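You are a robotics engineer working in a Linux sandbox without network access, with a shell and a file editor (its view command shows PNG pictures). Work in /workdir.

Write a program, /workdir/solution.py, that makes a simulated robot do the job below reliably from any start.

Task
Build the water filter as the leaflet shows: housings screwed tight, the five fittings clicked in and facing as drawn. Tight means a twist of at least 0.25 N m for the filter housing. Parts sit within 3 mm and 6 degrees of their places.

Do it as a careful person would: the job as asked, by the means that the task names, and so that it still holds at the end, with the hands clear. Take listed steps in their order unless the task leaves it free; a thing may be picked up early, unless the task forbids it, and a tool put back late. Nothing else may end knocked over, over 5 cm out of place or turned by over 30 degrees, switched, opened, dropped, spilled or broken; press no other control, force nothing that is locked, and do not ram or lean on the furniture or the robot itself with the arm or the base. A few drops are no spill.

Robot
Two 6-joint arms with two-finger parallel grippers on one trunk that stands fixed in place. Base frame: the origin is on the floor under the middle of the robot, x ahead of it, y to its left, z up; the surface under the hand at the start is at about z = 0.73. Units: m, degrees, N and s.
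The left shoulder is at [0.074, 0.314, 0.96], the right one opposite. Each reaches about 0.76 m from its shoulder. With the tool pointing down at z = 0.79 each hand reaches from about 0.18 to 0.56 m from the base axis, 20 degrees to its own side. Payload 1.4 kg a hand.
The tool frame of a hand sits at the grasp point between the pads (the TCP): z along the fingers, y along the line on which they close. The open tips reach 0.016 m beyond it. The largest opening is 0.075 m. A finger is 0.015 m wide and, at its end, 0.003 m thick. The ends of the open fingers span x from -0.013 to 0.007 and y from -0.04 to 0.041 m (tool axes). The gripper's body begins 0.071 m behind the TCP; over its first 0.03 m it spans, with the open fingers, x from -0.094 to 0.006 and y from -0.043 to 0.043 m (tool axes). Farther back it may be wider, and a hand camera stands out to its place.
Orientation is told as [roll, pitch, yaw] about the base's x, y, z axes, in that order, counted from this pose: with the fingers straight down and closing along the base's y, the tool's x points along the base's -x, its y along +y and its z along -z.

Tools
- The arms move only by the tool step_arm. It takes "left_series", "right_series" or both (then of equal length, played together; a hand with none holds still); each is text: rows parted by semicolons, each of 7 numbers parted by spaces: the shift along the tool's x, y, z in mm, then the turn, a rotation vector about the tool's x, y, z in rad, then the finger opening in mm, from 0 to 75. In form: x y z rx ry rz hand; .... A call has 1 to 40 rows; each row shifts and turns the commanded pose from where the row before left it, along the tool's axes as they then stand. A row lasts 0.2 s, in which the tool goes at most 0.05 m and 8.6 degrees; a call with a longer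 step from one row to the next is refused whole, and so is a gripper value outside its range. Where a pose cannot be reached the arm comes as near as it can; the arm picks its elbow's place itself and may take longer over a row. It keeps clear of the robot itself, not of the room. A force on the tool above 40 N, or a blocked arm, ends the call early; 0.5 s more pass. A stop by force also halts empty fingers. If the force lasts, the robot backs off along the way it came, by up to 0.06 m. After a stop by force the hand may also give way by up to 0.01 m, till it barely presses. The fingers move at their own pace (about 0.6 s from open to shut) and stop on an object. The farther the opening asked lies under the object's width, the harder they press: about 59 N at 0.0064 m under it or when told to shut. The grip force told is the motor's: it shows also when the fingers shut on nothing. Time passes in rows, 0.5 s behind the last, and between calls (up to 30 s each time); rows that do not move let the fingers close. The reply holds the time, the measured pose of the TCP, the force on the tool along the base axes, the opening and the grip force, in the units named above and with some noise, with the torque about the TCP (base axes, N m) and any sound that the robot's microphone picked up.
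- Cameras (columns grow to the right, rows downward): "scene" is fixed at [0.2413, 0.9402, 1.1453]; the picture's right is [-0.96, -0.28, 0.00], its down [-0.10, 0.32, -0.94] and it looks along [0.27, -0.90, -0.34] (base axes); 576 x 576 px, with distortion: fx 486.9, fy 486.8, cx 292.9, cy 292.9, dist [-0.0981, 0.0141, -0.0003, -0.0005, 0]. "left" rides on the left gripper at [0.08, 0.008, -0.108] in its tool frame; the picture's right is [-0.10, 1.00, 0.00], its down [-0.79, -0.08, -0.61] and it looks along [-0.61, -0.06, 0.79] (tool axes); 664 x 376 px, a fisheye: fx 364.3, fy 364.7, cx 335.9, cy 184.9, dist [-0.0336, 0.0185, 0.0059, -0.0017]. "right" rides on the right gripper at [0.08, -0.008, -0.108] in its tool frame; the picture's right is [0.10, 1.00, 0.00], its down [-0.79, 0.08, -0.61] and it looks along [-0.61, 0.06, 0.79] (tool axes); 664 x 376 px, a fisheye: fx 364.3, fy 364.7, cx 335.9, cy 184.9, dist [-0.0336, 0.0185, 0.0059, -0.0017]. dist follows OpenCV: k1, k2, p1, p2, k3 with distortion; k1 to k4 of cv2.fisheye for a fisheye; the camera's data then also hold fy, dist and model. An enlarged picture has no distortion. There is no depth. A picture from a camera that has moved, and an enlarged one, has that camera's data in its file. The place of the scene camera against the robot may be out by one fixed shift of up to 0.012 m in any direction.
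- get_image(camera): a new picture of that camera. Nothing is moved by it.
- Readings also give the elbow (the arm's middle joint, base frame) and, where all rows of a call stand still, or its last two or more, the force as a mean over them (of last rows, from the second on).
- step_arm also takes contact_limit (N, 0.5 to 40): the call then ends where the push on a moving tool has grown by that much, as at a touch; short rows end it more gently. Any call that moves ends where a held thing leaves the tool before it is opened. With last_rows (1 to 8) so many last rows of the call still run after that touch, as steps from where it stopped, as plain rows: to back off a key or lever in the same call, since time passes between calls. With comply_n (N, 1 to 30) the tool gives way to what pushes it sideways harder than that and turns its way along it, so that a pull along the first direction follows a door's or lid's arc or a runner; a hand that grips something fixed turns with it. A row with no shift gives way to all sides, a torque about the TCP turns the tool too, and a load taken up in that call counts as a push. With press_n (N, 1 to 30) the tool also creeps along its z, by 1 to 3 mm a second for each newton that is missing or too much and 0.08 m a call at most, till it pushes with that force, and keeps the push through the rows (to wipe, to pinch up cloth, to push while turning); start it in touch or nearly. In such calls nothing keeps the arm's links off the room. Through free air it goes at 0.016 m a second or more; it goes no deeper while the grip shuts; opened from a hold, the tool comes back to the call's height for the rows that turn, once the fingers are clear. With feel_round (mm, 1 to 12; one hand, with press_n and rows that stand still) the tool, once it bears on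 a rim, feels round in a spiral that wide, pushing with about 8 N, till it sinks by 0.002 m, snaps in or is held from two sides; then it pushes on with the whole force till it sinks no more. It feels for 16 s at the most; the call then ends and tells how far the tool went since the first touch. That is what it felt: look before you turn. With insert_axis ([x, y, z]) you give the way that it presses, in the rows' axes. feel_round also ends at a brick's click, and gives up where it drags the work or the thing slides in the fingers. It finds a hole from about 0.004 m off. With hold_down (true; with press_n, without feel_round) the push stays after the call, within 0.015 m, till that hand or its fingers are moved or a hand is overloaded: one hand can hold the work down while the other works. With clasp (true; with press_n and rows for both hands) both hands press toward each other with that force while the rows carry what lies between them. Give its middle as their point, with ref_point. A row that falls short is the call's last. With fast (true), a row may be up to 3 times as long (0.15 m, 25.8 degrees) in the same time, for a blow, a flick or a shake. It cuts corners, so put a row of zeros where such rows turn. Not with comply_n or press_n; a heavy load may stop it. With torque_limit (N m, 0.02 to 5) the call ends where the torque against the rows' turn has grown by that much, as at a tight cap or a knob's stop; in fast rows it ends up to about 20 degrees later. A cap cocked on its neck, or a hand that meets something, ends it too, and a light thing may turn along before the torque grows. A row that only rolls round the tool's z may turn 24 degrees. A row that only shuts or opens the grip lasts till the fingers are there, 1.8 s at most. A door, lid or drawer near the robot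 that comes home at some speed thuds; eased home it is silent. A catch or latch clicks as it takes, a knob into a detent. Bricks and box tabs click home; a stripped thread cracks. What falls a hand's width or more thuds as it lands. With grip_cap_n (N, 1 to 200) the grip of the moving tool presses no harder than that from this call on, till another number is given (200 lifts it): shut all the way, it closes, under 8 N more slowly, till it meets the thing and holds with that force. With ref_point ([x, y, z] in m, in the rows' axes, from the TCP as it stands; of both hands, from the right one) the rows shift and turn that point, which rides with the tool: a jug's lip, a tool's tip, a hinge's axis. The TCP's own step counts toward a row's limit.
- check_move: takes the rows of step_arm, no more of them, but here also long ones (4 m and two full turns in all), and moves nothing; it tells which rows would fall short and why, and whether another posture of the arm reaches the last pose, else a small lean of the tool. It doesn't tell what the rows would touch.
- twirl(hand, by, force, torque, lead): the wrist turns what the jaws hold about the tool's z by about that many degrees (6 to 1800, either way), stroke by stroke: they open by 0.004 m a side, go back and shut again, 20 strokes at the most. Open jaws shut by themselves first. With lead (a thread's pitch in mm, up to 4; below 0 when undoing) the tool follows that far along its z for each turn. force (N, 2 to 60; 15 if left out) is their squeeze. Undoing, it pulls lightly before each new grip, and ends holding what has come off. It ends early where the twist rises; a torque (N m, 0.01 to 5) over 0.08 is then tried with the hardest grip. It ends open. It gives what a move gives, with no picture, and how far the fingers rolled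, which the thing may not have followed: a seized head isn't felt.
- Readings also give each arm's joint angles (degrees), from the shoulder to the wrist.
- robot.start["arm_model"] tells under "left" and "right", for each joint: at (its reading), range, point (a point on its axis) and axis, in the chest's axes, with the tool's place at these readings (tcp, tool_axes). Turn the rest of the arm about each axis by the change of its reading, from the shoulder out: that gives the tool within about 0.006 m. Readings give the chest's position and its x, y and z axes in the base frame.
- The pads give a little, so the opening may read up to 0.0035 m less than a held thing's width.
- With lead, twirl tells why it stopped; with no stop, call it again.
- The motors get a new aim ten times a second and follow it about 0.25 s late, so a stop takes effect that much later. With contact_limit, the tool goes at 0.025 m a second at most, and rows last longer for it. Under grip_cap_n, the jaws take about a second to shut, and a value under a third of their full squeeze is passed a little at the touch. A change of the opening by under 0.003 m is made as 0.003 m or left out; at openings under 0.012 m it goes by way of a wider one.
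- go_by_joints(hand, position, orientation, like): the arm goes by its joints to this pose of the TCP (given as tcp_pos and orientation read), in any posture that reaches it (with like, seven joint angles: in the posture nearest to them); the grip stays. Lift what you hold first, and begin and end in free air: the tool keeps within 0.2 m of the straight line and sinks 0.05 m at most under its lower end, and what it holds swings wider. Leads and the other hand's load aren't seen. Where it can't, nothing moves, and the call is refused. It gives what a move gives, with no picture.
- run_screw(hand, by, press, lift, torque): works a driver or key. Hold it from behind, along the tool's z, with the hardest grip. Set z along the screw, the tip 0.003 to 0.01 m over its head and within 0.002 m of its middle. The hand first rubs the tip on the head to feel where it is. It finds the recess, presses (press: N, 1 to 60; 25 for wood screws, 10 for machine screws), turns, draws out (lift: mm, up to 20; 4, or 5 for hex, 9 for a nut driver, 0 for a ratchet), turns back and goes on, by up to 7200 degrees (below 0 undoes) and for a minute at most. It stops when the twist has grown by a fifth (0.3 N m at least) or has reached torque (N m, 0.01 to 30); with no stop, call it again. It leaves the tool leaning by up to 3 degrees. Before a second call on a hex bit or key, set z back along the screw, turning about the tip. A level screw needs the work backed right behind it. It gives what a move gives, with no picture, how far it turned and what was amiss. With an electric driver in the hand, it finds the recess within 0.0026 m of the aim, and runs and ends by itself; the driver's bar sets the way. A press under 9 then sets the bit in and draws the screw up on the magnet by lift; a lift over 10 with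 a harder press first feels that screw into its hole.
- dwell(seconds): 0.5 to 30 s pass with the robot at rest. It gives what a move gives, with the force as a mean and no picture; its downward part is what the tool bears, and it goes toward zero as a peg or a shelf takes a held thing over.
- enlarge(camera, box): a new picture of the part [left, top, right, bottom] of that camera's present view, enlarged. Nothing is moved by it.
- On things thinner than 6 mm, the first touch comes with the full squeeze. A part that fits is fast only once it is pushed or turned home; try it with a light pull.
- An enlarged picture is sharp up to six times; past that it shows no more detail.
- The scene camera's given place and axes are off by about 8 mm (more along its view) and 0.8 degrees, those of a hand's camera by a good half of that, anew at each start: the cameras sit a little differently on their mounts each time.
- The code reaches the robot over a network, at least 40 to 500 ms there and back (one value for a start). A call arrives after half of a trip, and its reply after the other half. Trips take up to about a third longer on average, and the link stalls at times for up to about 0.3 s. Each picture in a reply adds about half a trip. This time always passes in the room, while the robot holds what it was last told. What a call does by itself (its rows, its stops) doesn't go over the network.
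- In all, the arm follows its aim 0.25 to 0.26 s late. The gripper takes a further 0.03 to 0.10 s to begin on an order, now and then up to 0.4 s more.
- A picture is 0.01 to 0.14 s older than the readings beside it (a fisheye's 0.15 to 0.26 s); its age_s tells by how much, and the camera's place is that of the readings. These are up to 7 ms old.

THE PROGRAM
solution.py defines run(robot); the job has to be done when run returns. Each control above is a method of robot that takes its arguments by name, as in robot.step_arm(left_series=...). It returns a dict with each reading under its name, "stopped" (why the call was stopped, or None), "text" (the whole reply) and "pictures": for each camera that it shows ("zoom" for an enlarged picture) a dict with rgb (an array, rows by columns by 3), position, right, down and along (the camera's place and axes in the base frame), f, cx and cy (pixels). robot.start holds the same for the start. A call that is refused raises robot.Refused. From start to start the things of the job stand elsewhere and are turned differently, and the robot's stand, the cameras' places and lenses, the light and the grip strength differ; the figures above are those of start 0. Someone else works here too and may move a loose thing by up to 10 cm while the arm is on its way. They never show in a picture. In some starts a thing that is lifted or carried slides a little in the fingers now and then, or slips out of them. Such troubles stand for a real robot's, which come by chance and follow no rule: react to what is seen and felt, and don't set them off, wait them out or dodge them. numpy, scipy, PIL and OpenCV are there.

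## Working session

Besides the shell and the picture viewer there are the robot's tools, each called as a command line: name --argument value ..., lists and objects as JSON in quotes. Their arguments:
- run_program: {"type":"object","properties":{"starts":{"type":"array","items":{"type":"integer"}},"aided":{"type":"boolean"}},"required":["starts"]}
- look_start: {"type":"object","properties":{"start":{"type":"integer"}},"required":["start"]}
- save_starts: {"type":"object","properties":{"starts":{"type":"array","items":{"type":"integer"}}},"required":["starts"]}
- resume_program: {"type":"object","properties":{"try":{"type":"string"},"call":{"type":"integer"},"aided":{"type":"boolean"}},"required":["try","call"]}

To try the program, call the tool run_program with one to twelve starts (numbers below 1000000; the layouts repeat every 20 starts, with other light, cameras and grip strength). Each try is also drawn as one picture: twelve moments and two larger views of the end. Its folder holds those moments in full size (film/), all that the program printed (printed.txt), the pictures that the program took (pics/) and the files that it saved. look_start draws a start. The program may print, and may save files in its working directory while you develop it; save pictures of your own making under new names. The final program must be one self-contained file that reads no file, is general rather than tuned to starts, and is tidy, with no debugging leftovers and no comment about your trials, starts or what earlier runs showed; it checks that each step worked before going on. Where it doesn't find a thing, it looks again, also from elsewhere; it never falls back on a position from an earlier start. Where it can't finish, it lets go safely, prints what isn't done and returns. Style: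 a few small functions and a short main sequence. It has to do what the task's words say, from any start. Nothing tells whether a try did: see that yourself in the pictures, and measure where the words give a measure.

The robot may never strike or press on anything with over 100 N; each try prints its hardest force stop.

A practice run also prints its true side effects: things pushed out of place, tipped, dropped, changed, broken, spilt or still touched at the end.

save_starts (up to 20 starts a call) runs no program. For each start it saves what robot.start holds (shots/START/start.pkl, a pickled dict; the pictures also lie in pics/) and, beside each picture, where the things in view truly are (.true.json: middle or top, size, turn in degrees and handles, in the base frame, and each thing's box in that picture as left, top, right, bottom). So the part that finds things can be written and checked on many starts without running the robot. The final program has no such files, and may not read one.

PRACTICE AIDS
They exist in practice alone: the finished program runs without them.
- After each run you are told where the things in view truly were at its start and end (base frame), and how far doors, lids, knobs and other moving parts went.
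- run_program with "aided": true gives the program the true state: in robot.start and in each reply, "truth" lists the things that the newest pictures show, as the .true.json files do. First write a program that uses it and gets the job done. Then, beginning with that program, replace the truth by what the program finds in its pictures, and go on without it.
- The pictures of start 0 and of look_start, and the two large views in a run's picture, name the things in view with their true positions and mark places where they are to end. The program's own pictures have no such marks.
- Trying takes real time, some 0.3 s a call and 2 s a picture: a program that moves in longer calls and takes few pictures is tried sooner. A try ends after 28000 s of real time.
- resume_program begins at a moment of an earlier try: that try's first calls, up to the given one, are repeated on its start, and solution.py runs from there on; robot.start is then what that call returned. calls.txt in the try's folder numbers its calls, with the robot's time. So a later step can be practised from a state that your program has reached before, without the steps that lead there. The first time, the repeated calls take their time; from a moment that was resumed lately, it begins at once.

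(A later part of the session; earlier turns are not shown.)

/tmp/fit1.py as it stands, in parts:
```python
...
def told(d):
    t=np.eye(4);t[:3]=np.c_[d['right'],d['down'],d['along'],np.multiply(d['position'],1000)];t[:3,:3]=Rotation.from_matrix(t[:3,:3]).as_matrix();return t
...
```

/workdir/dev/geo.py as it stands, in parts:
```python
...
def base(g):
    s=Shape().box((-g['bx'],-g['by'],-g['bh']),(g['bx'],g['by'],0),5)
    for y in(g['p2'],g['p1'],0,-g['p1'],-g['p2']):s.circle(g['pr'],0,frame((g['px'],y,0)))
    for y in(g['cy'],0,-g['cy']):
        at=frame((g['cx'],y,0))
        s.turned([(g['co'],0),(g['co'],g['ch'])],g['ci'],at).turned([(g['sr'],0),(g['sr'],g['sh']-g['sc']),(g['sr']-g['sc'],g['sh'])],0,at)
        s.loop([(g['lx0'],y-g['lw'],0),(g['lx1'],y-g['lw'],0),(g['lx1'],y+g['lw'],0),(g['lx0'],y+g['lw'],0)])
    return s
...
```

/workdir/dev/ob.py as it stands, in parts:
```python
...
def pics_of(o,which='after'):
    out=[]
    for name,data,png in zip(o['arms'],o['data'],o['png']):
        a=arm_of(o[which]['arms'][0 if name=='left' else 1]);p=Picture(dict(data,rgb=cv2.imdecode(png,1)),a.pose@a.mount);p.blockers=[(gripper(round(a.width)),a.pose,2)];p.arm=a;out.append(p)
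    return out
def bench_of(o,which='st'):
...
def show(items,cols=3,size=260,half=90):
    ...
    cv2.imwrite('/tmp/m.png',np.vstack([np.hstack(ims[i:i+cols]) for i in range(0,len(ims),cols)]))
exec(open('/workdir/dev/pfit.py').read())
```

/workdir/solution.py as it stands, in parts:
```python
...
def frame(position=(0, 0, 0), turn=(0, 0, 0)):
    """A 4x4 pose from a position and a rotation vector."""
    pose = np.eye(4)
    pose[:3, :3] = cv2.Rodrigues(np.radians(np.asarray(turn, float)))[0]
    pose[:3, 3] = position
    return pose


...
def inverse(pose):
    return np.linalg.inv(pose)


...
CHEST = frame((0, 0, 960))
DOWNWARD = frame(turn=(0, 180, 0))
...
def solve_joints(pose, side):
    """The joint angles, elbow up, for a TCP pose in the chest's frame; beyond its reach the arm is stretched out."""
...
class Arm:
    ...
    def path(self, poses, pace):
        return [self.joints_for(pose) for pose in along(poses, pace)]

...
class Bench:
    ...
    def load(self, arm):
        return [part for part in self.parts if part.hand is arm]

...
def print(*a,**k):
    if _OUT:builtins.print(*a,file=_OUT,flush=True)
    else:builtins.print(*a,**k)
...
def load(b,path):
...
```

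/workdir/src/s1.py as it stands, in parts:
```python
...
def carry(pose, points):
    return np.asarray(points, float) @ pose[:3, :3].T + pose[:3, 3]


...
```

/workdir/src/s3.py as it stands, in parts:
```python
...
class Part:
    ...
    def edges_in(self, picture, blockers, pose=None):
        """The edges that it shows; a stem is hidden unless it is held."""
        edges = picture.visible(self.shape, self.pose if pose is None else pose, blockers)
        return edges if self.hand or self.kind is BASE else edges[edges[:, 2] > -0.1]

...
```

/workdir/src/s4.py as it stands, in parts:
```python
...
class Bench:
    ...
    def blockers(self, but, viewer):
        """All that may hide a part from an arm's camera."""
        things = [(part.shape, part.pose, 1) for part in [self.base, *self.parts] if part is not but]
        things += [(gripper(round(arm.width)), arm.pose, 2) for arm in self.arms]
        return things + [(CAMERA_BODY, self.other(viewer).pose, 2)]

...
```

```bash
cd /workdir; awk '/STEP start_fitting_drain/{p=1} p' runs/045_start26/out.txt | grep -v look_round | cut -c1-200 | head -64; echo; awk '/STEP start_fitting_drain/{p=1} p' runs/045_start20/out.txt | cut -c1-200 | head -36; grep -h "HOLD drain" runs/045*/out.txt | sort | uniq -c
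```

```text
STEP start_fitting_drain call 709 t1758 cpu202
HOLD drain right z 19 lean 35 head 10 spin 0 mark -6.8
 712 seize b0.81 [-0.9 -1.1 -0.3] drain 0.85 d[2.1 -0.6 0.5] at[-145.4 -195.6 -13.8 -0.2 0.1 -0.0] T-148,-195,-12/-90.0/0 w41.8
 719 take b0.83 [0.3 -0.3 0.1] drain 0.63 d[-2.2 0.0 0.6] at[-143.9 -195.8 28.8 0.6 -1.0 0.1] T-148,-195,30/-91.0/1 w20.6
  eye [-64.6 213.8 81.5]
 723 bring b0.78 [0.5 -0.1 -0.8] [-3.9 0.5 -1.3] drain 0.79 d[1.3 -0.3 -1.5] at[-52.7 1.4 36.9 0.0 0.2 0.3] T-52,2,39/-90.0/1 w20.6
 726 enter b0.79 [0.5 -0.8 -0.5] [-0.0 0.1 0.3] drain 0.78 d[0.1 0.2 -0.0] at[-48.5 0.2 21.4 -0.1 0.1 0.2] T-48,0,23/-91.0/1 w20.6
    rub 731 [-4.1 -4.8 2.6 -0.9 0.6 0.1]
    push 733 -4 [0.5 -0.8 4.7 -0.1 -0.2 -0.0] 
 738 enter b0.61 [-0.2 0.1 -0.3] [0.0 -0.3 -0.1] drain 0.73 d[0.8 0.1 -0.8] at[-47.6 0.4 21.5 -0.4 0.4 0.2] T-46,1,23/-91.0/1 w20.6
    rub 741 [-1.0 -0.8 -1.0 -0.2 0.4 -0.2]
    push 743 -4 [-0.1 0.0 0.5 -0.1 -0.1 -0.2] 
    push 746 -4 [-0.8 -0.5 -0.4 -0.1 0.2 -0.1] 
STEP click_in_drain call 747 t1848 cpu210
    push 749 -10 [-1.5 -0.3 -0.1 -0.2 0.1 -0.1] 
    push 751 -24 [-1.1 -0.5 -0.9 -0.0 0.1 -0.1] 
    push 753 -28 [-0.6 -0.9 -0.9 -0.0 0.2 -0.2] 
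  # 754 stopped in row 12 (right hand): the arm was blocked (hand on something {'stopped in row 12 (right hand)': 'the arm was blocked (hand on something outside); the commanded pose is now the measur
    push 757 -32 [-1.9 0.2 -1.5 -0.3 0.7 -0.3] 
  # 761  {'heard': 'snap'}
 763 leave b0.82 [-1.5 1.3 0.7] drain 0.75 d[0.0 -0.1 -1.9] at[-45.5 -0.1 0.1 0.0 -0.2 -0.0] T-46,0,2/-91.0/0 w35.7
HOLD drain left z 19 lean 40 head -30 spin 0 mark -4.4
 768 seize b0.91 [-0.6 -0.2 -0.4] drain 0.86 d[0.0 0.0 -0.3] at[-45.4 -0.1 -0.3 0.1 0.0 0.0] T-46,0,2/-91.0/0 w42.0
    ~ 775 turn_square -30 [1.0 1.5 -0.2] M -0.1 w20.6
    push 777 -36 [0.4 0.5 -2.3 0.1 0.2 0.3] 
  # 778 stopped in row 12 (left hand): the arm was blocked; the commanded pose {'stopped in row 12 (left hand)': 'the arm was blocked; the commanded pose is now the measured one'}
    push 781 -38 [0.3 0.6 -2.6 1.0 1.6 0.3] 
 786 leave b0.92 [-0.3 -0.3 0.4] drain 0.91 d[-0.1 -0.1 -2.2] at[-45.6 -0.1 -0.2 -0.0 0.0 -0.0] T-46,0,2/-91.0/0 w35.7
HOLD drain left z 19 lean 40 head -30 spin 0 mark -4.0
 790 seize b0.91 [-1.3 -2.2 -0.6] drain 0.95 d[0.1 0.1 -0.1] at[-45.5 0.0 -0.2 -0.1 0.3 -0.0] T-46,0,2/-91.0/0 w41.8
    ~ 794 turn_square -30 [-0.1 -0.7 0.0] M 0.0 w20.6
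    push 796 -38 [-0.3 -0.4 -2.2 -0.4 0.2 0.3] 
Trying again: the drain does not click in.
    ~ 798 sink -30 [-0.4 -0.5 0.3] M 0.03 w20.6
 802 leave b0.91 [-0.8 -1.0 -0.2] drain 0.87 d[-2.0 1.2 -1.4] at[-47.5 1.2 1.1 -0.0 -0.0 0.0] T-46,0,2/-88.0/0 w35.7
HOLD drain left z 19 lean 40 head -30 spin 0 mark -4.0
 811 seize b0.91 [-0.1 -0.1 -0.2] drain 0.81 d[0.4 -0.3 -0.4] at[-47.0 0.9 0.7 0.0 0.0 0.0] T-46,0,2/-88.0/0 w41.8
    ~ 815 turn_square -30 [-1.5 1.5 -0.5] M -0.03 w20.6
    push 817 -10 [-1.5 1.6 -1.3 0.3 0.2 0.0] 
    push 819 -24 [-1.2 2.3 -1.1 0.2 0.3 0.1] 
    push 821 -28 [-1.3 2.0 -1.3 0.3 0.5 0.2] 
    push 823 -32 [-1.3 2.0 -1.2 0.2 0.4 0.4] 
  # 824 stopped in row 13 (left hand): the arm was blocked; the commanded pose {'stopped in row 13 (left hand)': 'the arm was blocked; the commanded pose is now the measured one'}
    push 826 -36 [-2.7 1.1 -2.0 0.2 0.1 0.1] 
 830 leave b0.93 [-0.4 -0.9 0.3] drain 0.87 d[-0.1 -0.0 -2.2] at[-45.6 -0.0 -0.2 0.2 0.2 0.0] T-46,0,2/-87.0/0 w35.4
HOLD drain left z 19 lean 40 head -30 spin 0 mark -3.9
 834 seize b0.91 [0.0 0.2 -0.5] drain 0.86 d[0.1 0.0 -0.0] at[-45.5 0.0 -0.3 0.2 0.2 0.0] T-46,0,2/-87.0/0 w41.5
    ~ 838 turn_square -30 [0.3 0.2 0.1] M -0.02 w20.6
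  # 839 stopped in row 12 (left hand): the arm was blocked; the commanded pose {'stopped in row 12 (left hand)': 'the arm was blocked; the commanded pose is now the measured one'}
    push 841 -38 [-0.8 -0.6 -3.1 -0.2 -0.2 0.0] 
 845 leave b0.92 [0.0 -0.0 0.4] drain 0.85 d[-0.0 0.1 -2.3] at[-45.5 0.1 -0.3 -0.1 0.1 -0.0] T-46,0,2/-86.0/0 w35.7
HOLD drain left z 19 lean 40 head -30 spin 0 mark -3.9
 849 seize b0.90 [0.4 0.3 -0.2] drain 0.90 d[-0.0 -0.1 0.0] at[-45.5 0.0 -0.3 -0.0 0.1 -0.0] T-46,0,2/-86.0/0 w41.8
    ~ 853 turn_square -30 [0.0 0.3 -0.1] M 0.02 w20.6
  # 854 stopped in row 12 (left hand): the arm was blocked; the commanded pose {'stopped in row 12 (left hand)': 'the arm was blocked; the commanded pose is now the measured one'}
    push 856 -38 [0.1 0.9 -3.3 -0.1 -0.1 0.0] 
 860 leave b0.92 [-0.5 -1.2 0.5] drain 0.92 d[0.0 0.1 -2.3] at[-45.5 0.1 -0.3 -0.0 0.2 -0.0] T-46,0,2/-86.0/0 w35.7
Trying again: the drain does not click in.
HOLD drain left z 19 lean 40 head -30 spin 0 mark -4.0
 875 seize b0.91 [-0.7 -1.6 -0.4] drain 0.90 d[-0.0 -0.0 0.0] at[-45.5 0.1 -0.3 -0.0 0.2 -0.0] T-46,0,2/-86.0/0 w41.8
    ~ 880 turn_square -30 [-0.0 -0.2 0.4] M 0.03 w20.6
    push 882 -10 [-0.9 -1.4 -2.0 -0.0 0.1 -0.0] 
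    push 884 -24 [-0.1 0.1 -2.2 0.1 0.1 0.0] 
    push 886 -28 [-0.4 -0.8 -1.9 -0.2 0.1 0.2] 

STEP start_fitting_drain call 769 t1786 cpu187
HOLD drain right z 19 lean 35 head 10 spin 0 mark -7.0
 772 seize b0.95 [0.6 2.3 -0.4] drain 0.85 d[1.3 -2.5 0.4] at[-146.4 -197.3 -13.7 -0.2 0.1 -0.0] T-148,-195,-12/-90.0/0 w42.0
 782 take b0.94 [1.6 0.6 0.2] drain 0.74 d[-1.1 0.5 -1.3] at[-148.9 -198.6 26.8 0.5 -0.5 -0.0] T-152,-197,28/-91.0/1 w20.6
  eye [-65.1 174.4 67.8]
 786 bring b0.95 [1.5 0.3 -0.9] [-0.4 1.6 -1.1] drain 0.73 d[1.7 -0.3 -2.1] at[-53.0 -0.6 35.6 -0.1 0.1 0.3] T-54,1,38/-91.0/1 w20.6
 789 enter b0.93 [0.3 -0.2 -0.5] [0.1 0.0 0.1] drain 0.81 d[-0.1 -0.0 -0.2] at[-47.7 -0.8 22.9 -0.1 -0.4 0.0] T-48,0,25/-91.0/1 w20.6
    rub 793 [-1.7 -1.7 2.0 -0.1 0.2 -0.1]
    push 795 -4 [-0.3 -0.6 4.9 -0.2 -0.1 -0.0] 
 800 enter b0.95 [0.4 0.7 -0.5] [0.7 -0.2 0.9] drain 0.75 d[-0.2 -0.0 0.1] at[-47.7 -0.1 19.8 0.2 -0.2 0.2] T-48,2,23/-91.0/2 w20.6
    rub 803 [-0.4 -0.9 1.1 0.2 0.4 -0.1]
    push 805 -4 [1.4 -0.2 4.2 0.1 -0.4 -0.1] 
    rub 806 [0.2 -0.0 -2.6 0.5 -0.1 -0.1]
    push 808 -4 [0.3 -0.6 0.9 -0.0 -0.2 -0.0] 
    push 811 -4 [0.5 -0.6 0.3 0.3 -0.2 -0.1] 
STEP click_in_drain call 812 t1880 cpu194
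    push 814 -10 [1.0 -0.8 0.9 0.0 0.0 -0.2] 
    push 816 -24 [1.2 -1.2 0.0 0.2 -0.1 0.1] 
    push 818 -28 [0.5 0.3 -0.9 -0.1 0.1 0.0] 
    push 820 -32 [0.5 -0.3 -1.0 0.3 -0.1 -0.0] 
  # 821 stopped in row 12 (right hand): the arm was blocked (hand on something {'stopped in row 12 (right hand)': 'the arm was blocked (hand on something outside); the commanded pose is now the measur
    push 824 -36 [0.3 1.9 -0.9 -1.1 1.7 0.1] 
 830 leave b0.90 [-1.4 0.4 0.4] drain 0.70 d[0.0 -0.4 -0.9] at[-45.5 -0.4 1.1 0.3 -0.3 -0.0] T-46,1,3/-88.0/0 w35.6
HOLD drain left z 19 lean 40 head -30 spin 0 mark -2.9
 835 seize b0.94 [-0.2 0.5 -0.1] drain 0.89 d[-0.0 0.1 0.1] at[-45.5 -0.3 1.2 -0.0 -0.6 -0.0] T-46,1,3/-88.0/0 w42.0
    ~ 840 turn_square -30 [-0.2 -0.8 0.2] M -0.05 w20.6
  # 841 stopped in row 12 (left hand): the arm was blocked; the commanded pose {'heard': 'snap', 'stopped in row 12 (left hand)': 'the arm was blocked; the commanded pose is now the measured one'}
    push 844 -38 [0.7 1.9 -2.7 0.6 0.7 0.4] snap
 850 leave b0.93 [-1.0 -1.9 0.4] drain 0.84 d[0.0 0.1 0.1] at[-45.5 0.1 0.1 -0.2 -0.5 0.0] T-46,1,2/-87.0/0 w35.6
STEP face_drain call 851 t1960 cpu198
STEP start_fitting_valve call 852 t1960 cpu198
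HOLD valve right z 24 lean 35 head -0 spin 0 mark -7.0
 857 seize b0.97 [1.1 0.2 -0.4] valve 1.00 d[1.5 -2.5 1.0] at[-145.9 -257.4 -13.6 0.0 0.0 0.9]  w56.6
 863 take b0.97 [1.1 0.1 0.3] valve 0.75 d[-0.9 0.0 -1.8] at[-140.7 -255.7 34.4 0.2 -3.2 0.2]  w37.2
  eye [-103.6 156.6 79.5]
 867 bring b0.94 [1.9 -1.0 -0.6] [-0.7 0.9 -0.9] valve 0.78 d[0.6 0.1 -0.8] at[-48.8 -58.9 36.4 -0.2 -0.1 -0.2]  w37.2
      1 HOLD drain left z 19 lean 40 head -30 spin 0 mark -2.9
      2 HOLD drain left z 19 lean 40 head -30 spin 0 mark -3.9
      4 HOLD drain left z 19 lean 40 head -30 spin 0 mark -4.0
      1 HOLD drain left z 19 lean 40 head -30 spin 0 mark -4.4
      1 HOLD drain left z 19 lean 45 head -50 spin 0 mark -6.9
      1 HOLD drain right z 19 lean 35 head 10 spin 0 mark -6.0
      2 HOLD drain right z 19 lean 35 head 10 spin 0 mark -6.1
      1 HOLD drain right z 19 lean 35 head 10 spin 0 mark -6.7
      1 HOLD drain right z 19 lean 35 head 10 spin 0 mark -6.8
      1 HOLD drain right z 19 lean 35 head 10 spin 0 mark -7.0
      1 HOLD drain right z 19 lean 35 head 10 spin 0 mark -7.2
      1 HOLD drain right z 19 lean 35 head 10 spin 0 mark -7.4
```

```bash
cd /workdir; export OMP_NUM_THREADS=1; cat > /tmp/a.py <<'E'
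import sys;sys.path.insert(0,'/workdir')
from solution import *
import glob
rows=[]
for f in sorted(glob.glob('/workdir/runs/04[25]*/log.pkl')+glob.glob('/workdir/runs/04[01]*/log.pkl')):
    L=pickle.load(open(f,'rb'))
    for i,e in enumerate(L):
        if e['call']!='step_arm' or i==0:continue
        k=[k for k in e['args'] if 'series' in k][0];name=k.split('_')[0];side=1 if name=='left' else -1
        R=np.array([[float(x) for x in r.split()] for r in e['args'][k].split(';')])
        P=np.eye(4);Ps=[]
        for r in R:P=P@frame(r[:3],np.degrees(r[3:6]));Ps.append(P)
        d=[np.linalg.norm(p[:3,3]) for p in Ps]
        if max(d)>90 and d[-1]<25:
            r0=L[i-1]['r'];told=frame(np.multiply(r0[name+'_tcp_pos'],1000));told[:3,:3]=Rotation.from_euler('xyz',r0[name+'_orientation'],degrees=True).as_matrix()
            T=inverse(CHEST)@told@DOWNWARD;j0=solve_joints(T,side);pk=Ps[int(np.argmax(d))];j1=solve_joints(T@pk,side)
            rows.append((max(d),f.split('/')[-2][:3]+f.split('start')[1][:2],e['n'],name[0],len(R),int(np.argmax(d)),np.degrees(np.linalg.norm(cv2.Rodrigues(pk[:3,:3])[0])),j1-j0,'BLOCK' if e['r'].get('stopped') else '',e['r'].get('heard',''),[k for k in e['r'] if 'stopped in' in k]))
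rows.sort(key=lambda r:r[0])
import builtins
for r in rows:
    if r[0]>135:builtins.print('%.0f'%r[0],*r[1:6],'%.0f'%r[6],np.round(r[7]).astype(int),r[8],r[9],*[x[11:17] for x in r[10]])
L=pickle.load(open('/workdir/runs/045_start26/log.pkl','rb'))
for e in L[753:762]:builtins.print(e['n'],e['call'],str(e['args'])[-90:],e['r'].get('heard'),e['r'].get('right_tcp_pos'),e['r'].get('right_ft_force'),e['r'].get('right_width'))
E
python3 /tmp/a.py | cut -c1-200
```

```text
141 04520 881 r 10 4 23 [ 0  9  5  9 -4  0]  
141 04520 995 l 10 4 26 [ 0  7  5 14 -1 -1]  snap
141 04521 1328 l 10 4 26 [ 0  7  5 14 -2 -1]  snap
142 04530 777 r 10 4 24 [ 0  8  5 10 -4  0]  
142 04531 938 l 10 4 26 [ 0  7  5 14 -1  0]  snap
142 04528 885 l 10 4 26 [ 0  7  5 14 -1 -1]  snap
143 04218 132 r 10 4 24 [ 0  9  6  9 -4  0]  
143 04215 162 l 10 4 27 [ 0  7  5 14 -1 -1]  snap
143 04215 112 r 10 4 24 [ 0  8  5 10 -4  0]  
143 04524 840 r 10 4 25 [ 0  9  5 10 -4  0]  snap
143 0422/ 157 l 10 4 26 [ 0  7  5 14 -1 -1]  snap
143 0429/ 143 l 10 4 27 [ 0  8  5 14 -1 -1]  snap
143 04531 787 r 10 4 24 [ 0  8  5 10 -5  0]  
143 04525 963 l 10 4 27 [ 0  7  5 14 -1 -1]  snap
143 0422/ 106 r 10 4 24 [ 0  9  5 10 -4  0]  
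143 04530 930 l 10 4 27 [ 0  8  5 14 -1 -1]  snap
143 0423/ 110 l 10 4 27 [ 0  7  5 15 -1 -1]  snap
144 04218 186 l 10 4 27 [ 0  7  5 15 -1 -1]  
144 0429/ 91 r 10 4 24 [ 0  8  5 10 -5  0]  
144 04524 934 l 10 4 27 [ 0  7  5 14 -1 -1]  snap
144 04522 867 l 10 4 27 [ 0  7  6 14 -1  0]  snap
145 0425/ 103 l 10 5 27 [ 0  7  5 15 -1 -1]  snap
145 04528 781 r 10 4 25 [ 0  8  5 11 -5  0]  
146 04521 877 r 10 4 25 [ 0  9  5 11 -5  0]  snap
146 0425/ 55 r 10 4 25 [ 0  9  5 11 -4  0]  
146 0423/ 58 r 10 4 25 [ 0  8  5 11 -5  0]  
147 04525 866 r 10 4 25 [ 0  9  5 11 -5  0]  
148 04522 760 r 10 4 25 [ 0  9  5 11 -5  0]  
150 0423/ 147 r 10 4 29 [  0   8   5  13 -12  -1]  snap
154 0422/ 194 r 10 4 30 [  0   8   5  14 -11  -1]  
154 04215 200 r 10 4 30 [  0   8   5  14 -11  -1]  snap
155 0429/ 182 r 10 4 30 [  0   8   5  14 -12  -1]  
156 04522 918 r 10 4 30 [  0   8   5  15 -11  -1]  
157 04524 886 l 11 5 31 [ 0  7  5 17  8  0]  snap
157 04530 968 r 10 4 30 [  0   8   5  15 -10   0]  
158 04115 59 l 10 4 30 [ 0  7  5 17  8  0]  snap
158 04520 815 r 12 4 26 [ 0  9  5 11 -4  0]  
159 04525 908 l 12 4 30 [ 0  8  5 16  8  0]  snap
159 04520 924 l 13 4 31 [ 0  8  5 17  8  0]  snap
160 04528 734 r 12 4 27 [ 0  9  6 12 -4  0]  
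161 04521 927 l 13 4 30 [ 0  8  5 17  7  0]  
161 0411/ 58 l 13 4 31 [ 0  7  5 18  7  0]  snap
161 04520 1041 r 13 4 31 [  0   8   5  16 -10  -1]  
161 04522 812 l 14 4 31 [ 0  7  5 18  8  0]  snap
161 04531 750 r 13 4 27 [ 0  9  6 12 -5  0]  
162 04521 830 r 13 4 27 [ 0  9  5 12 -4  0]  snap
162 0425/ 137 r 13 4 31 [  0   8   5  15 -11  -1]  snap
162 04520 883 r 13 4 27 [ 0 10  6 10 -5  0]  
162 04528 828 l 14 4 31 [ 0  8  5 16  7  0]  
162 04118 104 l 13 4 30 [ 0  7  5 18 -3 -1]  snap
162 04526 750 r 13 4 27 [ 0 10  5 12 -4  0]  
162 0411/ 107 l 14 4 31 [ 0  7  5 19 -3 -1]  
163 04215 114 r 13 4 27 [ 0  9  6 11 -5  0]  snap
163 04531 841 l 14 4 31 [ 0  8  5 17  8  1]  
163 04524 789 r 13 4 28 [ 0  9  5 13 -5  0]  
163 04530 833 l 14 5 32 [ 0  8  5 17  7  1]  snap
163 04530 779 r 13 4 28 [ 0 10  6 11 -5  0]  snap
163 04522 715 r 13 4 27 [ 0  9  5 13 -4  0]  snap
163 04117 57 l 14 4 31 [ 0  7  5 18  7  0]  snap
163 04218 134 r 13 4 28 [ 0 10  6 11 -5  0]  
163 04117 105 l 14 4 31 [ 0  7  5 18 -3 -1]  snap
164 04118 56 l 14 4 32 [ 0  8  5 18  7  1]  snap
164 04524 982 r 14 4 31 [  0   8   5  16 -10   0]  snap
165 0422/ 109 r 13 4 28 [ 0 10  6 12 -6  0]  
165 04531 789 r 14 4 28 [ 0 10  6 12 -6  0]  snap
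165 04525 814 r 14 4 28 [ 0  9  6 13 -5  0]  
166 0429/ 93 r 13 4 28 [ 0 10  6 12 -6  0]  
166 04218 188 l 14 4 31 [ 0  8  6 17 -2 -1]  snap
166 0415/ 55 l 14 4 32 [ 0  8  5 18  7  0]  snap
167 04115 106 l 14 4 32 [ 0  7  5 19 -2 -1]  
167 04528 783 r 14 4 29 [ 0 10  6 12 -6  0]  snap
168 04525 1012 r 14 4 33 [ 0  8  5 18 -9 -1]  
168 0425/ 57 r 14 4 29 [ 0 10  6 12 -5  0]  snap
168 0415/ 99 l 14 4 32 [ 0  7  5 19 -3 -1]  snap
169 0423/ 60 r 14 4 29 [ 0 10  6 13 -6  0]  snap
169 04528 931 r 14 4 33 [ 0  8  5 18 -9  0]  
169 04531 988 r 14 4 33 [ 0  8  6 18 -8 -1]  
169 04525 868 r 14 5 30 [ 0 10  6 13 -6  0]  snap
169 0419/ 102 l 14 4 32 [ 0  7  5 19 -3 -1]  snap
170 04522 762 r 14 4 29 [ 0 10  7 12 -6 -1]  snap
170 04526 818 l 14 4 31 [ 0  8  5 18  0  0]  
172 04526 921 l 14 4 32 [ 0  8  5 18  0  0]  
172 04530 726 l 14 4 31 [ 0  8  5 17  4  0]  snap
172 04526 883 l 14 4 31 [ 0  8  5 18  0  0]  
174 04118 137 r 14 4 34 [ 0  8  5 19 -7 -1]  snap
178 0422/ 196 r 14 4 34 [  0   9   6  17 -13   0]  snap
178 0429/ 184 r 14 4 34 [  0   9   6  16 -14   0]  snap
179 04522 920 r 14 4 35 [  0   9   6  17 -14   0]  snap
181 04530 970 r 14 4 35 [  0   9   6  18 -13  -1]  snap
182 0419/ 137 r 14 4 34 [ 1  8  5 20 -8  0]  
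183 04520 885 r 14 4 30 [ 0 11  7 11 -6  0]  snap
183 04117 141 r 14 4 35 [ 0  8  5 21 -6  0]  snap
183 04520 817 r 14 4 30 [ 0 11  5 14 -4  0]  
184 04218 136 r 14 4 32 [ 0 11  7 13 -6  0]  snap
185 04528 736 r 14 4 31 [ 0 11  6 14 -5  0]  snap
186 0422/ 111 r 14 4 32 [ 0 11  7 13 -7  0]  snap
186 04531 752 r 14 4 31 [ 0 11  7 13 -6  0]  snap
186 04520 1043 r 14 4 36 [  0   9   6  19 -13  -1]  snap
186 04521 929 l 14 4 36 [ 0  9  6 20  8  0]  snap
187 04528 830 l 14 4 36 [ 0  9  6 20  8  0]  snap
187 0411/ 142 r 15 5 36 [ 0  8  6 21 -7 -1]  snap
187 04526 752 r 14 4 32 [ 0 11  6 14 -5  0]  
188 04531 843 l 14 4 36 [ 0  9  6 20  9  1]  snap
188 0429/ 95 r 14 4 33 [ 0 11  7 14 -6  0]  snap
188 04524 791 r 14 4 33 [ 0 11  6 15 -5  0]  snap
188 0411/ 109 l 14 4 36 [ 0  8  6 22 -3 -1]  snap
191 04525 816 r 14 4 33 [ 0 10  7 15 -5  0]  snap
193 04115 108 l 15 5 37 [ 0  8  6 22 -2 -1]  snap
193 04525 1014 r 14 4 38 [  0   9   6  21 -11  -1]  snap
194 04531 990 r 15 5 38 [  0   9   6  21 -10   0]  
195 04528 933 r 15 5 38 [  0   9   6  21 -11   0]  
197 0415/ 132 r 16 6 37 [ 0  8  6 23 -5 -1]  
197 04526 820 l 16 6 36 [ 0 10  6 21  0  0]  
199 04526 885 l 17 7 37 [ 0  9  7 21  0  0]  
199 04526 923 l 17 7 37 [ 0  9  6 21  0 -1]  
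202 0419/ 57 r 18 8 34 [ 1 10  6 18  3  0]  snap
206 04520 819 r 18 8 34 [ 0 12  7 14 -5  0]  
210 0419/ 139 r 19 9 40 [  1   9   6  24 -10   0]  
211 04526 754 r 19 9 36 [ 0 12  7 16 -5 -1] BLOCK  row 12
220 04531 992 r 19 9 43 [  0  10   7  24 -12   0]  snap
221 04528 935 r 19 9 43 [  0  10   7  24 -12  -1]  snap
222 04526 822 l 19 9 41 [ 0 11  7 23  0  0]  
225 04526 887 l 19 9 42 [ 0 10  7 24  0  0]  
225 04526 925 l 19 9 42 [ 0 10  7 24  0 -1]  
227 0415/ 134 r 19 9 43 [ 0  9  7 27 -6  0]  
230 04115 143 l 19 9 40 [ 0  9  7 24 -3  0]  
230 04520 821 r 19 9 39 [ 0 14  7 18 -6  0] BLOCK  row 12
237 0419/ 141 r 19 9 46 [  1  10   7  27 -11   0]  snap
247 04526 824 l 19 9 46 [ 0 12  8 26  0  0] BLOCK  row 13
249 04526 776 l 19 9 47 [ 0 13  7 27  1 -1]  
250 04526 927 l 19 9 47 [ 0 12  8 27  1 -1]  
250 04526 889 l 19 9 47 [ 0 12  8 27  0  0]  
252 04117 176 r 19 9 50 [-1 10  8 31 -8  0] BLOCK  row 11
254 04520 841 l 19 9 48 [-1 12  9 27  1  0] BLOCK snap row 12
257 0415/ 136 r 19 9 49 [ 0 11  8 30 -7 -1]  snap
258 04526 893 l 19 9 49 [ 0 12  8 29  0  0] BLOCK  row 13
259 04526 891 l 19 9 49 [ 0 12  9 28  0  0]  
260 04526 778 l 19 9 49 [ 0 13  9 28  0  0] BLOCK  row 12
260 04526 929 l 19 9 50 [ 0 12  9 29  1 -1]  
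261 04526 839 l 19 9 50 [ 0 13  8 29  0  0] BLOCK  row 12
261 04526 931 l 19 9 50 [ 0 12  9 29  0  0]  
262 04526 854 l 19 9 50 [ 0 12  9 29  0  0] BLOCK  row 12
262 04526 795 l 19 9 50 [ 0 13  8 29 -1  0]  
264 04115 145 l 19 9 48 [ 0 10  8 29 -3  0]  
269 0411/ 177 r 19 9 53 [ 0 13  7 33 -8  1] BLOCK  row 11
298 04115 147 l 19 9 55 [ 0 12  9 34 -3  0] BLOCK  row 13
312 04118 165 l 21 9 57 [ 0 13  9 35 -3 -1] BLOCK  row 12
318 04115 203 l 21 9 58 [ 0 14  8 36 -3  1] BLOCK  row 12
319 0415/ 163 l 21 9 58 [ 2 14  8 36 -6  1] BLOCK  row 12
320 0419/ 170 l 22 9 59 [ 1 14  9 36 -5  1] BLOCK  row 12
321 04115 168 l 22 9 59 [ 0 14  9 36 -3  1] BLOCK snap row 12
754 step_arm 000 -0.0230 -0.0714 0.0276 0.0000;-25.6000 6.7000 -10.1000 -0.0230 -0.0714 0.0277 0.0000'} None [0.4807, 0.0579, 0.7951] [-1.5, -1.9, 6.6] 0.0206
755 step_arm 0.0005 0.0026 0.0000;-0.6000 0.6000 -0.2000 0.0025 -0.0006 0.0027 0.0000;0 0 0 0 0 0 0.0'} None [0.4801, 0.0587, 0.796] [-4.0, -4.5, 1.4] 0.0206
756 step_arm  0.0014 0.0001 0.0000;-0.0000 0.0000 -0.3000 0.0007 0.0013 0.0001 0.0000;0 0 0 0 0 0 0.0'} None [0.4802, 0.0587, 0.796] [-3.5, -4.5, 1.0] 0.0206
757 step_arm .0013 -0.0005 0.0000;-0.0000 -0.2000 0.1000 0.0004 0.0012 -0.0005 0.0000;0 0 0 0 0 0 0.0'} None [0.4802, 0.0588, 0.7961] [-4.1, -4.1, 1.3] 0.0206
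758 step_arm 0.0011 -0.0008 0.0000;0.0000 0.2000 -0.1000 0.0001 0.0011 -0.0008 0.0000;0 0 0 0 0 0 0.0'} None [0.4803, 0.0588, 0.7961] [-3.1, -5.2, 2.2] 0.0206
759 step_arm  0.0005 0.0002 0.0000;-0.1000 -0.1000 0.1000 0.0015 0.0004 0.0002 0.0000;0 0 0 0 0 0 0.0'} None [0.4803, 0.0589, 0.7961] [-3.2, -5.1, 1.8] 0.0206
760 step_arm 0.0012 -0.0007 0.0000;0.0000 0.0000 -0.0000 0.0001 0.0013 -0.0006 0.0000;0 0 0 0 0 0 0.0'} None [0.4804, 0.0589, 0.7962] [-4.0, -4.2, 1.2] 0.0206
761 step_arm 6;0 0 0 0 0 0 35.6;0 0 0 0 0 0 35.6;0 0 0 0 0 0 35.6;0 0 0 0 0 0 35.6', 'grip_cap_n': 200} snap [0.4806, 0.0539, 0.7967] [-3.7, -4.1, 3.0] 0.0357
762 step_arm .0000 0.0000 -0.0000 0.0000 35.6000;2.2000 -0.3000 7.1000 -0.0014 0.0078 -0.0018 35.6000'} None [0.4529, 0.047, 0.8335] [-1.0, -1.5, 0.4] 0.0357
```

```bash
cd /workdir; grep -h "found tap" runs/045*/out.txt | grep -v NO; grep -h "seize.* tap" runs/045*/out.txt | cut -c1-170; awk '/STEP start_fitting_elbow/{p=1} p' runs/045_start21/out.txt | grep -v "look_round\|  rub" | cut -c1-200 | awk '/push/{printf "%s%s%s ", $4,$5,$6; next} {print}' | head -40
```

```text
  found tap 0.76 [479.2 -174.9 0.6]
  found tap 0.70 [479.3 -175.1 154.3]
  found tap 0.78 [479.6 -175.0 0.4]
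  found tap 0.63 [480.5 -175.2 14.1]
  found tap 0.73 [479.7 -175.3 0.1]
  found tap 0.76 [479.2 -175.0 0.7]
  found tap 0.68 [479.8 -175.2 -0.8]
  found tap 0.78 [479.4 -174.6 0.8]
  found tap 0.62 [478.6 -176.2 0.0]
  found tap 0.71 [479.2 -175.4 0.1]
 1005 seize b1.00 [0.4 3.4 -1.3] tap 0.62 d[1.9 -0.9 0.4] at[-51.3 -230.9 -12.9 1.7 0.0 0.4]  w30.8
 1052 seize b0.92 [-2.9 -2.5 0.2] tap 0.56 d[-0.0 0.1 -0.9] at[-45.5 -121.9 -0.9 -0.1 0.3 -5.4]  w56.0
 877 seize b0.98 [-0.4 0.2 -0.2] tap 0.74 d[2.4 0.7 0.5] at[-50.5 -229.3 -13.0 1.9 -0.2 -0.2]  w30.7
 929 seize b0.90 [-0.1 -1.8 -0.3] tap 0.93 d[-0.3 0.0 -1.0] at[-45.7 -121.9 -0.7 -0.4 0.2 -2.6]  w57.0
 944 seize b1.00 [0.0 0.4 0.2] tap 0.63 d[2.3 1.3 0.4] at[-50.5 -229.0 -12.9 1.7 -0.6 -1.3]  w30.6
 991 seize b0.88 [0.4 -1.0 -0.5] tap 0.90 d[0.4 -0.0 -0.2] at[-45.1 -122.4 -0.5 -0.6 0.2 -7.4]  w56.9
 973 seize b0.99 [-1.6 4.2 -1.4] tap 0.66 d[1.3 0.2 0.3] at[-52.0 -229.8 -13.1 1.5 0.1 1.9]  w30.8
 1023 seize b0.87 [0.6 -4.1 1.0] tap 0.80 d[-0.1 0.0 -1.0] at[-45.6 -121.9 -0.6 -0.5 -0.2 -1.8]  w56.8
 895 seize b1.00 [-1.3 2.2 -1.2] tap 0.78 d[1.8 0.1 0.2] at[-51.3 -229.5 -13.3 2.1 -0.0 3.9]  w30.8
 944 seize b0.94 [0.3 -1.1 0.3] tap 0.87 d[-0.2 -0.0 -0.8] at[-45.8 -122.0 -0.5 -0.5 -0.2 0.2]  w56.8
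 942 seize b0.97 [-0.3 1.2 -0.4] tap 0.45 d[2.4 1.4 -0.4] at[-51.5 -229.8 -12.4 1.5 -0.2 -2.4]  w30.5
 979 seize b0.88 [0.8 -3.0 -0.5] tap 0.85 d[-0.1 0.1 -0.7] at[-45.5 -122.0 -0.9 -0.9 0.2 -0.8]  w57.0
 948 seize b1.00 [-0.5 0.9 -1.2] tap 0.58 d[1.9 0.8 0.1] at[-51.4 -229.5 -12.8 1.5 0.1 1.4]  w30.8
 1001 seize b0.85 [-0.0 -0.7 -0.1] tap 0.77 d[-0.4 0.0 -0.4] at[-45.8 -122.2 -0.6 -1.0 1.7 -7.6]  w57.0
STEP start_fitting_elbow call 936 t2131 cpu198
HOLD elbow right z 22 lean 45 head 77 spin -17 mark -53.4
 939 seize b0.80 [0.6 0.2 -2.7] elbow 0.71 d[2.6 0.1 0.5] at[-144.8 -385.7 -14.8 -0.1 -0.1 -2.6] T-148,-375,-5/-90.0/0 w40.0
 946 take b0.74 [-1.0 -0.7 -1.4] elbow 0.69 d[-3.9 -0.0 2.2] at[-138.3 -383.5 28.7 -2.9 -0.7 -2.4] T-142,-377,39/-91.0/1 w18.7
  eye [-178.9 210.7 68.9]
 950 bring b0.98 [-0.5 -1.4 0.4] [-0.3 0.4 -0.4] elbow 0.47 d[-2.4 -0.3 2.1] at[-45.4 125.0 43.7 1.2 -0.5 -17.3] T-46,128,54/-106.0/3 w18.7
 953 enter b0.96 [-0.6 0.6 -1.3] [-0.0 -0.1 -0.0] elbow 0.54 d[-0.0 -0.0 0.3] at[-45.2 119.6 19.0 0.5 -0.0 -17.4] T-46,123,29/-106.0/1 w18.7
[1.32.06.0  966 enter b0.94 [2.7 4.5 -2.6] [-2.4 -0.7 0.7] elbow 0.64 d[-0.7 -0.2 -3.8] at[-43.8 124.8 23.2 -1.0 0.6 -17.8] T-44,124,33/-106.0/0 w18.7
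[1.23.08.6 [-0.02.34.5 [-0.31.44.6  985 enter b0.90 [0.9 -1.5 -2.3] [0.3 -0.0 0.0] elbow 0.53 d[-0.8 0.3 0.5] at[-45.9 121.0 20.6 -1.6 0.3 -17.2] T-46,120,30/-105.0/1 w18.7
[-0.11.64.5 [-0.61.24.9 [0.11.04.8  1001 enter b0.90 [-0.7 0.4 -1.4] [0.2 -0.1 0.1] elbow 0.47 d[-0.4 0.1 0.5] at[-47.7 124.7 20.3 -0.8 -0.1 -17.0] T-50,122,30/-105.0/2 w18.7
[-1.10.84.6 [-0.91.14.7 [-0.21.05.4 [-0.30.64.9  1023 enter b0.86 [0.6 -1.1 -1.0] [0.2 -0.2 -0.1] elbow 0.53 d[1.1 -0.1 4.6] at[-45.9 123.0 17.3 -0.5 0.8 -17.0] T-50,118,30/-105.0/3 w18.7
[-0.51.74.9 [2.22.56.9 [0.21.85.1  1044 enter b0.82 [-0.3 -0.7 -1.5] [0.2 -0.1 -0.1] elbow 0.46 d[-0.7 -0.0 0.9] at[-45.6 123.4 20.9 0.1 0.6 -17.2] T-50,118,34/-105.0/3 w18.7
[0.62.75.8 [-0.71.44.9 [-0.81.65.2 [0.61.55.8  1064 enter b0.76 [-1.8 0.2 -1.6] [0.2 -0.1 -0.1] elbow 0.51 d[-0.6 -0.1 0.6] at[-45.7 121.0 20.2 -0.6 0.5 -17.2] T-50,116,34/-105.0/3 w18.7
[-2.54.15.6 [-0.92.57.1 [0.40.95.2 [0.6-0.04.9 [-0.31.65.3 [1.80.56.2  1093 enter b0.66 [0.1 -0.7 -1.2] [0.2 -0.1 -0.0] elbow 0.57 d[0.6 0.1 -0.4] at[-45.3 119.4 19.0 0.3 0.1 -17.4] T-50,114,32/-105.0/3 w18.7
[0.81.95.4 [-0.21.54.4 [0.10.65.1 [0.81.75.8  1112 enter b0.70 [-0.8 0.1 -0.8] [0.1 -0.1 -0.0] elbow 0.52 d[-1.0 -0.2 1.5] at[-43.8 123.6 21.0 -0.2 0.6 -18.0] T-48,117,34/-105.0/3 w18.7
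[2.21.46.4 [1.03.07.2 [0.51.06.1 [-0.22.76.5 [-0.42.16.8 [0.21.55.6 Trying again: the elbow does not go in.
 1146 put_back b0.51 [-1.6 0.7 -1.4] elbow 0.88 d[2.0 0.0 -2.8] at[-145.7 -390.3 5.7 0.7 0.3 -3.0] T-154,-394,15/-89.0/3 w18.7
 1148 enter b0.84 [-0.2 -0.2 -0.4] elbow 0.86 d[0.9 0.1 -1.3] at[-146.9 -385.2 5.5 0.7 0.2 -2.8] T-154,-388,15/-89.0/4 w18.7
[0.10.65.1  1157 enter b0.84 [-0.8 0.5 -1.0] elbow 0.86 d[0.1 0.1 -0.1] at[-145.5 -386.8 6.6 -0.0 0.1 -2.8] T-152,-389,17/-89.0/3 w18.7
[-0.2-0.24.5 [-0.11.05.0 [-0.5-0.04.7  1173 enter b0.88 [-0.4 -0.3 -0.9] elbow 0.90 d[-0.4 -0.2 0.4] at[-145.3 -386.6 4.3 0.3 0.0 -3.1] T-154,-389,14/-90.0/3 w18.7
[-0.20.15.0 [-0.10.34.9 [-0.10.24.4  1187 enter b0.83 [-0.3 0.2 -0.5] elbow 0.85 d[0.6 0.4 -0.8] at[-144.9 -388.0 7.2 -0.2 0.0 -2.4] T-152,-389,17/-89.0/3 w18.7
[-0.30.05.0 [-0.60.34.9 [-0.40.34.7 [-0.4-0.14.9  1205 enter b0.82 [-0.1 0.3 -0.4] elbow 0.89 d[-0.0 -0.1 0.0] at[-144.4 -387.2 6.5 -0.3 -0.0 -2.8] T-152,-389,16/-90.0/3 w18.7
[0.10.24.5 [-0.31.25.1 [0.11.05.1  1221 enter b0.89 [-0.2 -0.3 -0.5] elbow 0.87 d[0.3 0.1 -0.5] at[-145.6 -386.1 5.5 0.0 0.2 -2.7] T-154,-388,15/-90.0/3 w18.7
[-0.50.64.8 [-0.40.24.8 [0.00.45.1 [-0.01.24.8  1240 enter b0.87 [-0.1 -0.2 -0.4] elbow 0.72 d[0.2 -0.2 -1.4] at[-145.7 -386.9 7.9 2.4 -0.2 -2.9] T-154,-388,17/-90.0/3 w18.7
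[0.31.34.9 [0.20.94.7 [0.20.84.9 [0.30.64.9 [-0.6-0.14.6 [-0.00.74.8  1263 enter b0.85 [0.1 -0.8 -0.4] elbow 0.52 d[2.4 -0.3 -6.1] at[-145.9 -391.7 9.0 1.3 0.6 -3.0] T-152,-385,15/-90.0/1 w18.7
[-0.70.85.2 [1.0-0.1-2.7     ~ 1274 sink 78 [4.8 3.7 6.8] M 0.03 w18.7
[4.45.54.0 [4.25.23.8  1283 leave b0.90 [-0.9 0.5 -1.1] elbow 0.51 d[1.0 0.1 0.4] at[-143.3 -385.7 -14.5 0.0 -0.0 -0.6] T-148,-375,-5/-89.0/0 w33.9
HOLD elbow right z 22 lean 45 head 77 spin -17 mark -51.5
 1290 seize b0.88 [-0.2 -0.1 -1.1] elbow 0.53 d[0.5 0.3 0.3] at[-142.8 -385.5 -14.2 0.0 -0.0 -0.8] T-148,-375,-5/-89.0/0 w39.8
 1296 take b0.69 [0.4 -1.4 -0.2] elbow 0.75 d[-3.7 -0.3 0.8] at[-138.3 -383.8 27.6 1.1 -1.1 -0.9] T-146,-376,35/-89.0/0 w18.7
  eye [-161.2 234.1 69.3]
 1300 bring b0.92 [0.9 -1.3 0.3] [-0.4 2.3 -0.6] elbow 0.76 d[1.1 -0.1 -2.2] at[-51.3 120.5 41.9 -2.4 -0.6 -16.2] T-48,131,50/-106.0/1 w18.7
 1303 enter b0.91 [0.3 -2.0 -2.2] [0.1 -0.1 -0.0] elbow 0.69 d[0.3 0.3 -0.7] at[-46.4 121.8 23.7 -1.5 -0.5 -16.5] T-42,131,32/-107.0/1 w18.7
[0.41.2-0.1 [-1.82.20.6  1317 leave b0.79 [-0.3 -0.7 -1.1] elbow 0.76 d[-0.6 0.3 -2.5] at[-46.1 122.3 -0.0 -0.0 -0.3 -20.9] T-42,132,10/-108.0/0 w33.7
STEP click_in_elbow call 1318 t2974 cpu232
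HOLD elbow left z 24 lean 35 head -0 spin 0 mark -1.2
 1321 seize b0.98 [-0.3 -0.1 0.6] elbow 0.81 d[0.3 -0.0 1.3] at[-45.8 122.2 1.2 0.4 -0.7 -17.1] T-42,132,10/-108.0/0 w59.0
    ~ 1325 turn_square 0 [-0.4 0.3 1.4] M -0.07 w38.1
[-0.10.9-0.5   # 1328  {'heard': 'snap'}
[-0.70.4-1.7  1333 leave b0.96 [0.6 -0.6 0.4] elbow 0.77 d[0.1 0.1 -0.3] at[-45.4 122.1 -0.3 0.5 -0.2 1.2] T-44,132,9/-91.0/0 w52.8
```

```bash
cd /workdir; export OMP_NUM_THREADS=1; cat > /tmp/a.py <<'E'
import sys;sys.path.insert(0,'/workdir/dev')
from ob import *
obs=pickle.load(open('/workdir/runs/045_start21/obs.pkl','rb'));items=[]
for o in obs:
    if o['after']['n'] in (946,950,985,1093):
        b,P,arms=bench_of(o,'after');p=P['elbow']
        for pic,a in zip(pics_of(o),arms):
            items.append((pic,[(p.edges_in(pic,b.blockers(p,a)),p.pose),(b.base.edges_in(pic,b.blockers(b.base,a)),b.base.pose)],carry(p.pose,(0,0,5)),a.name+str(o['after']['n'])))
            if o['after']['n']==946:items.append((pic,[],carry(p.pose,(0,0,5)),''))
show(items,4,330,80)
E
python3 /tmp/a.py
```

```text
(no output)
```

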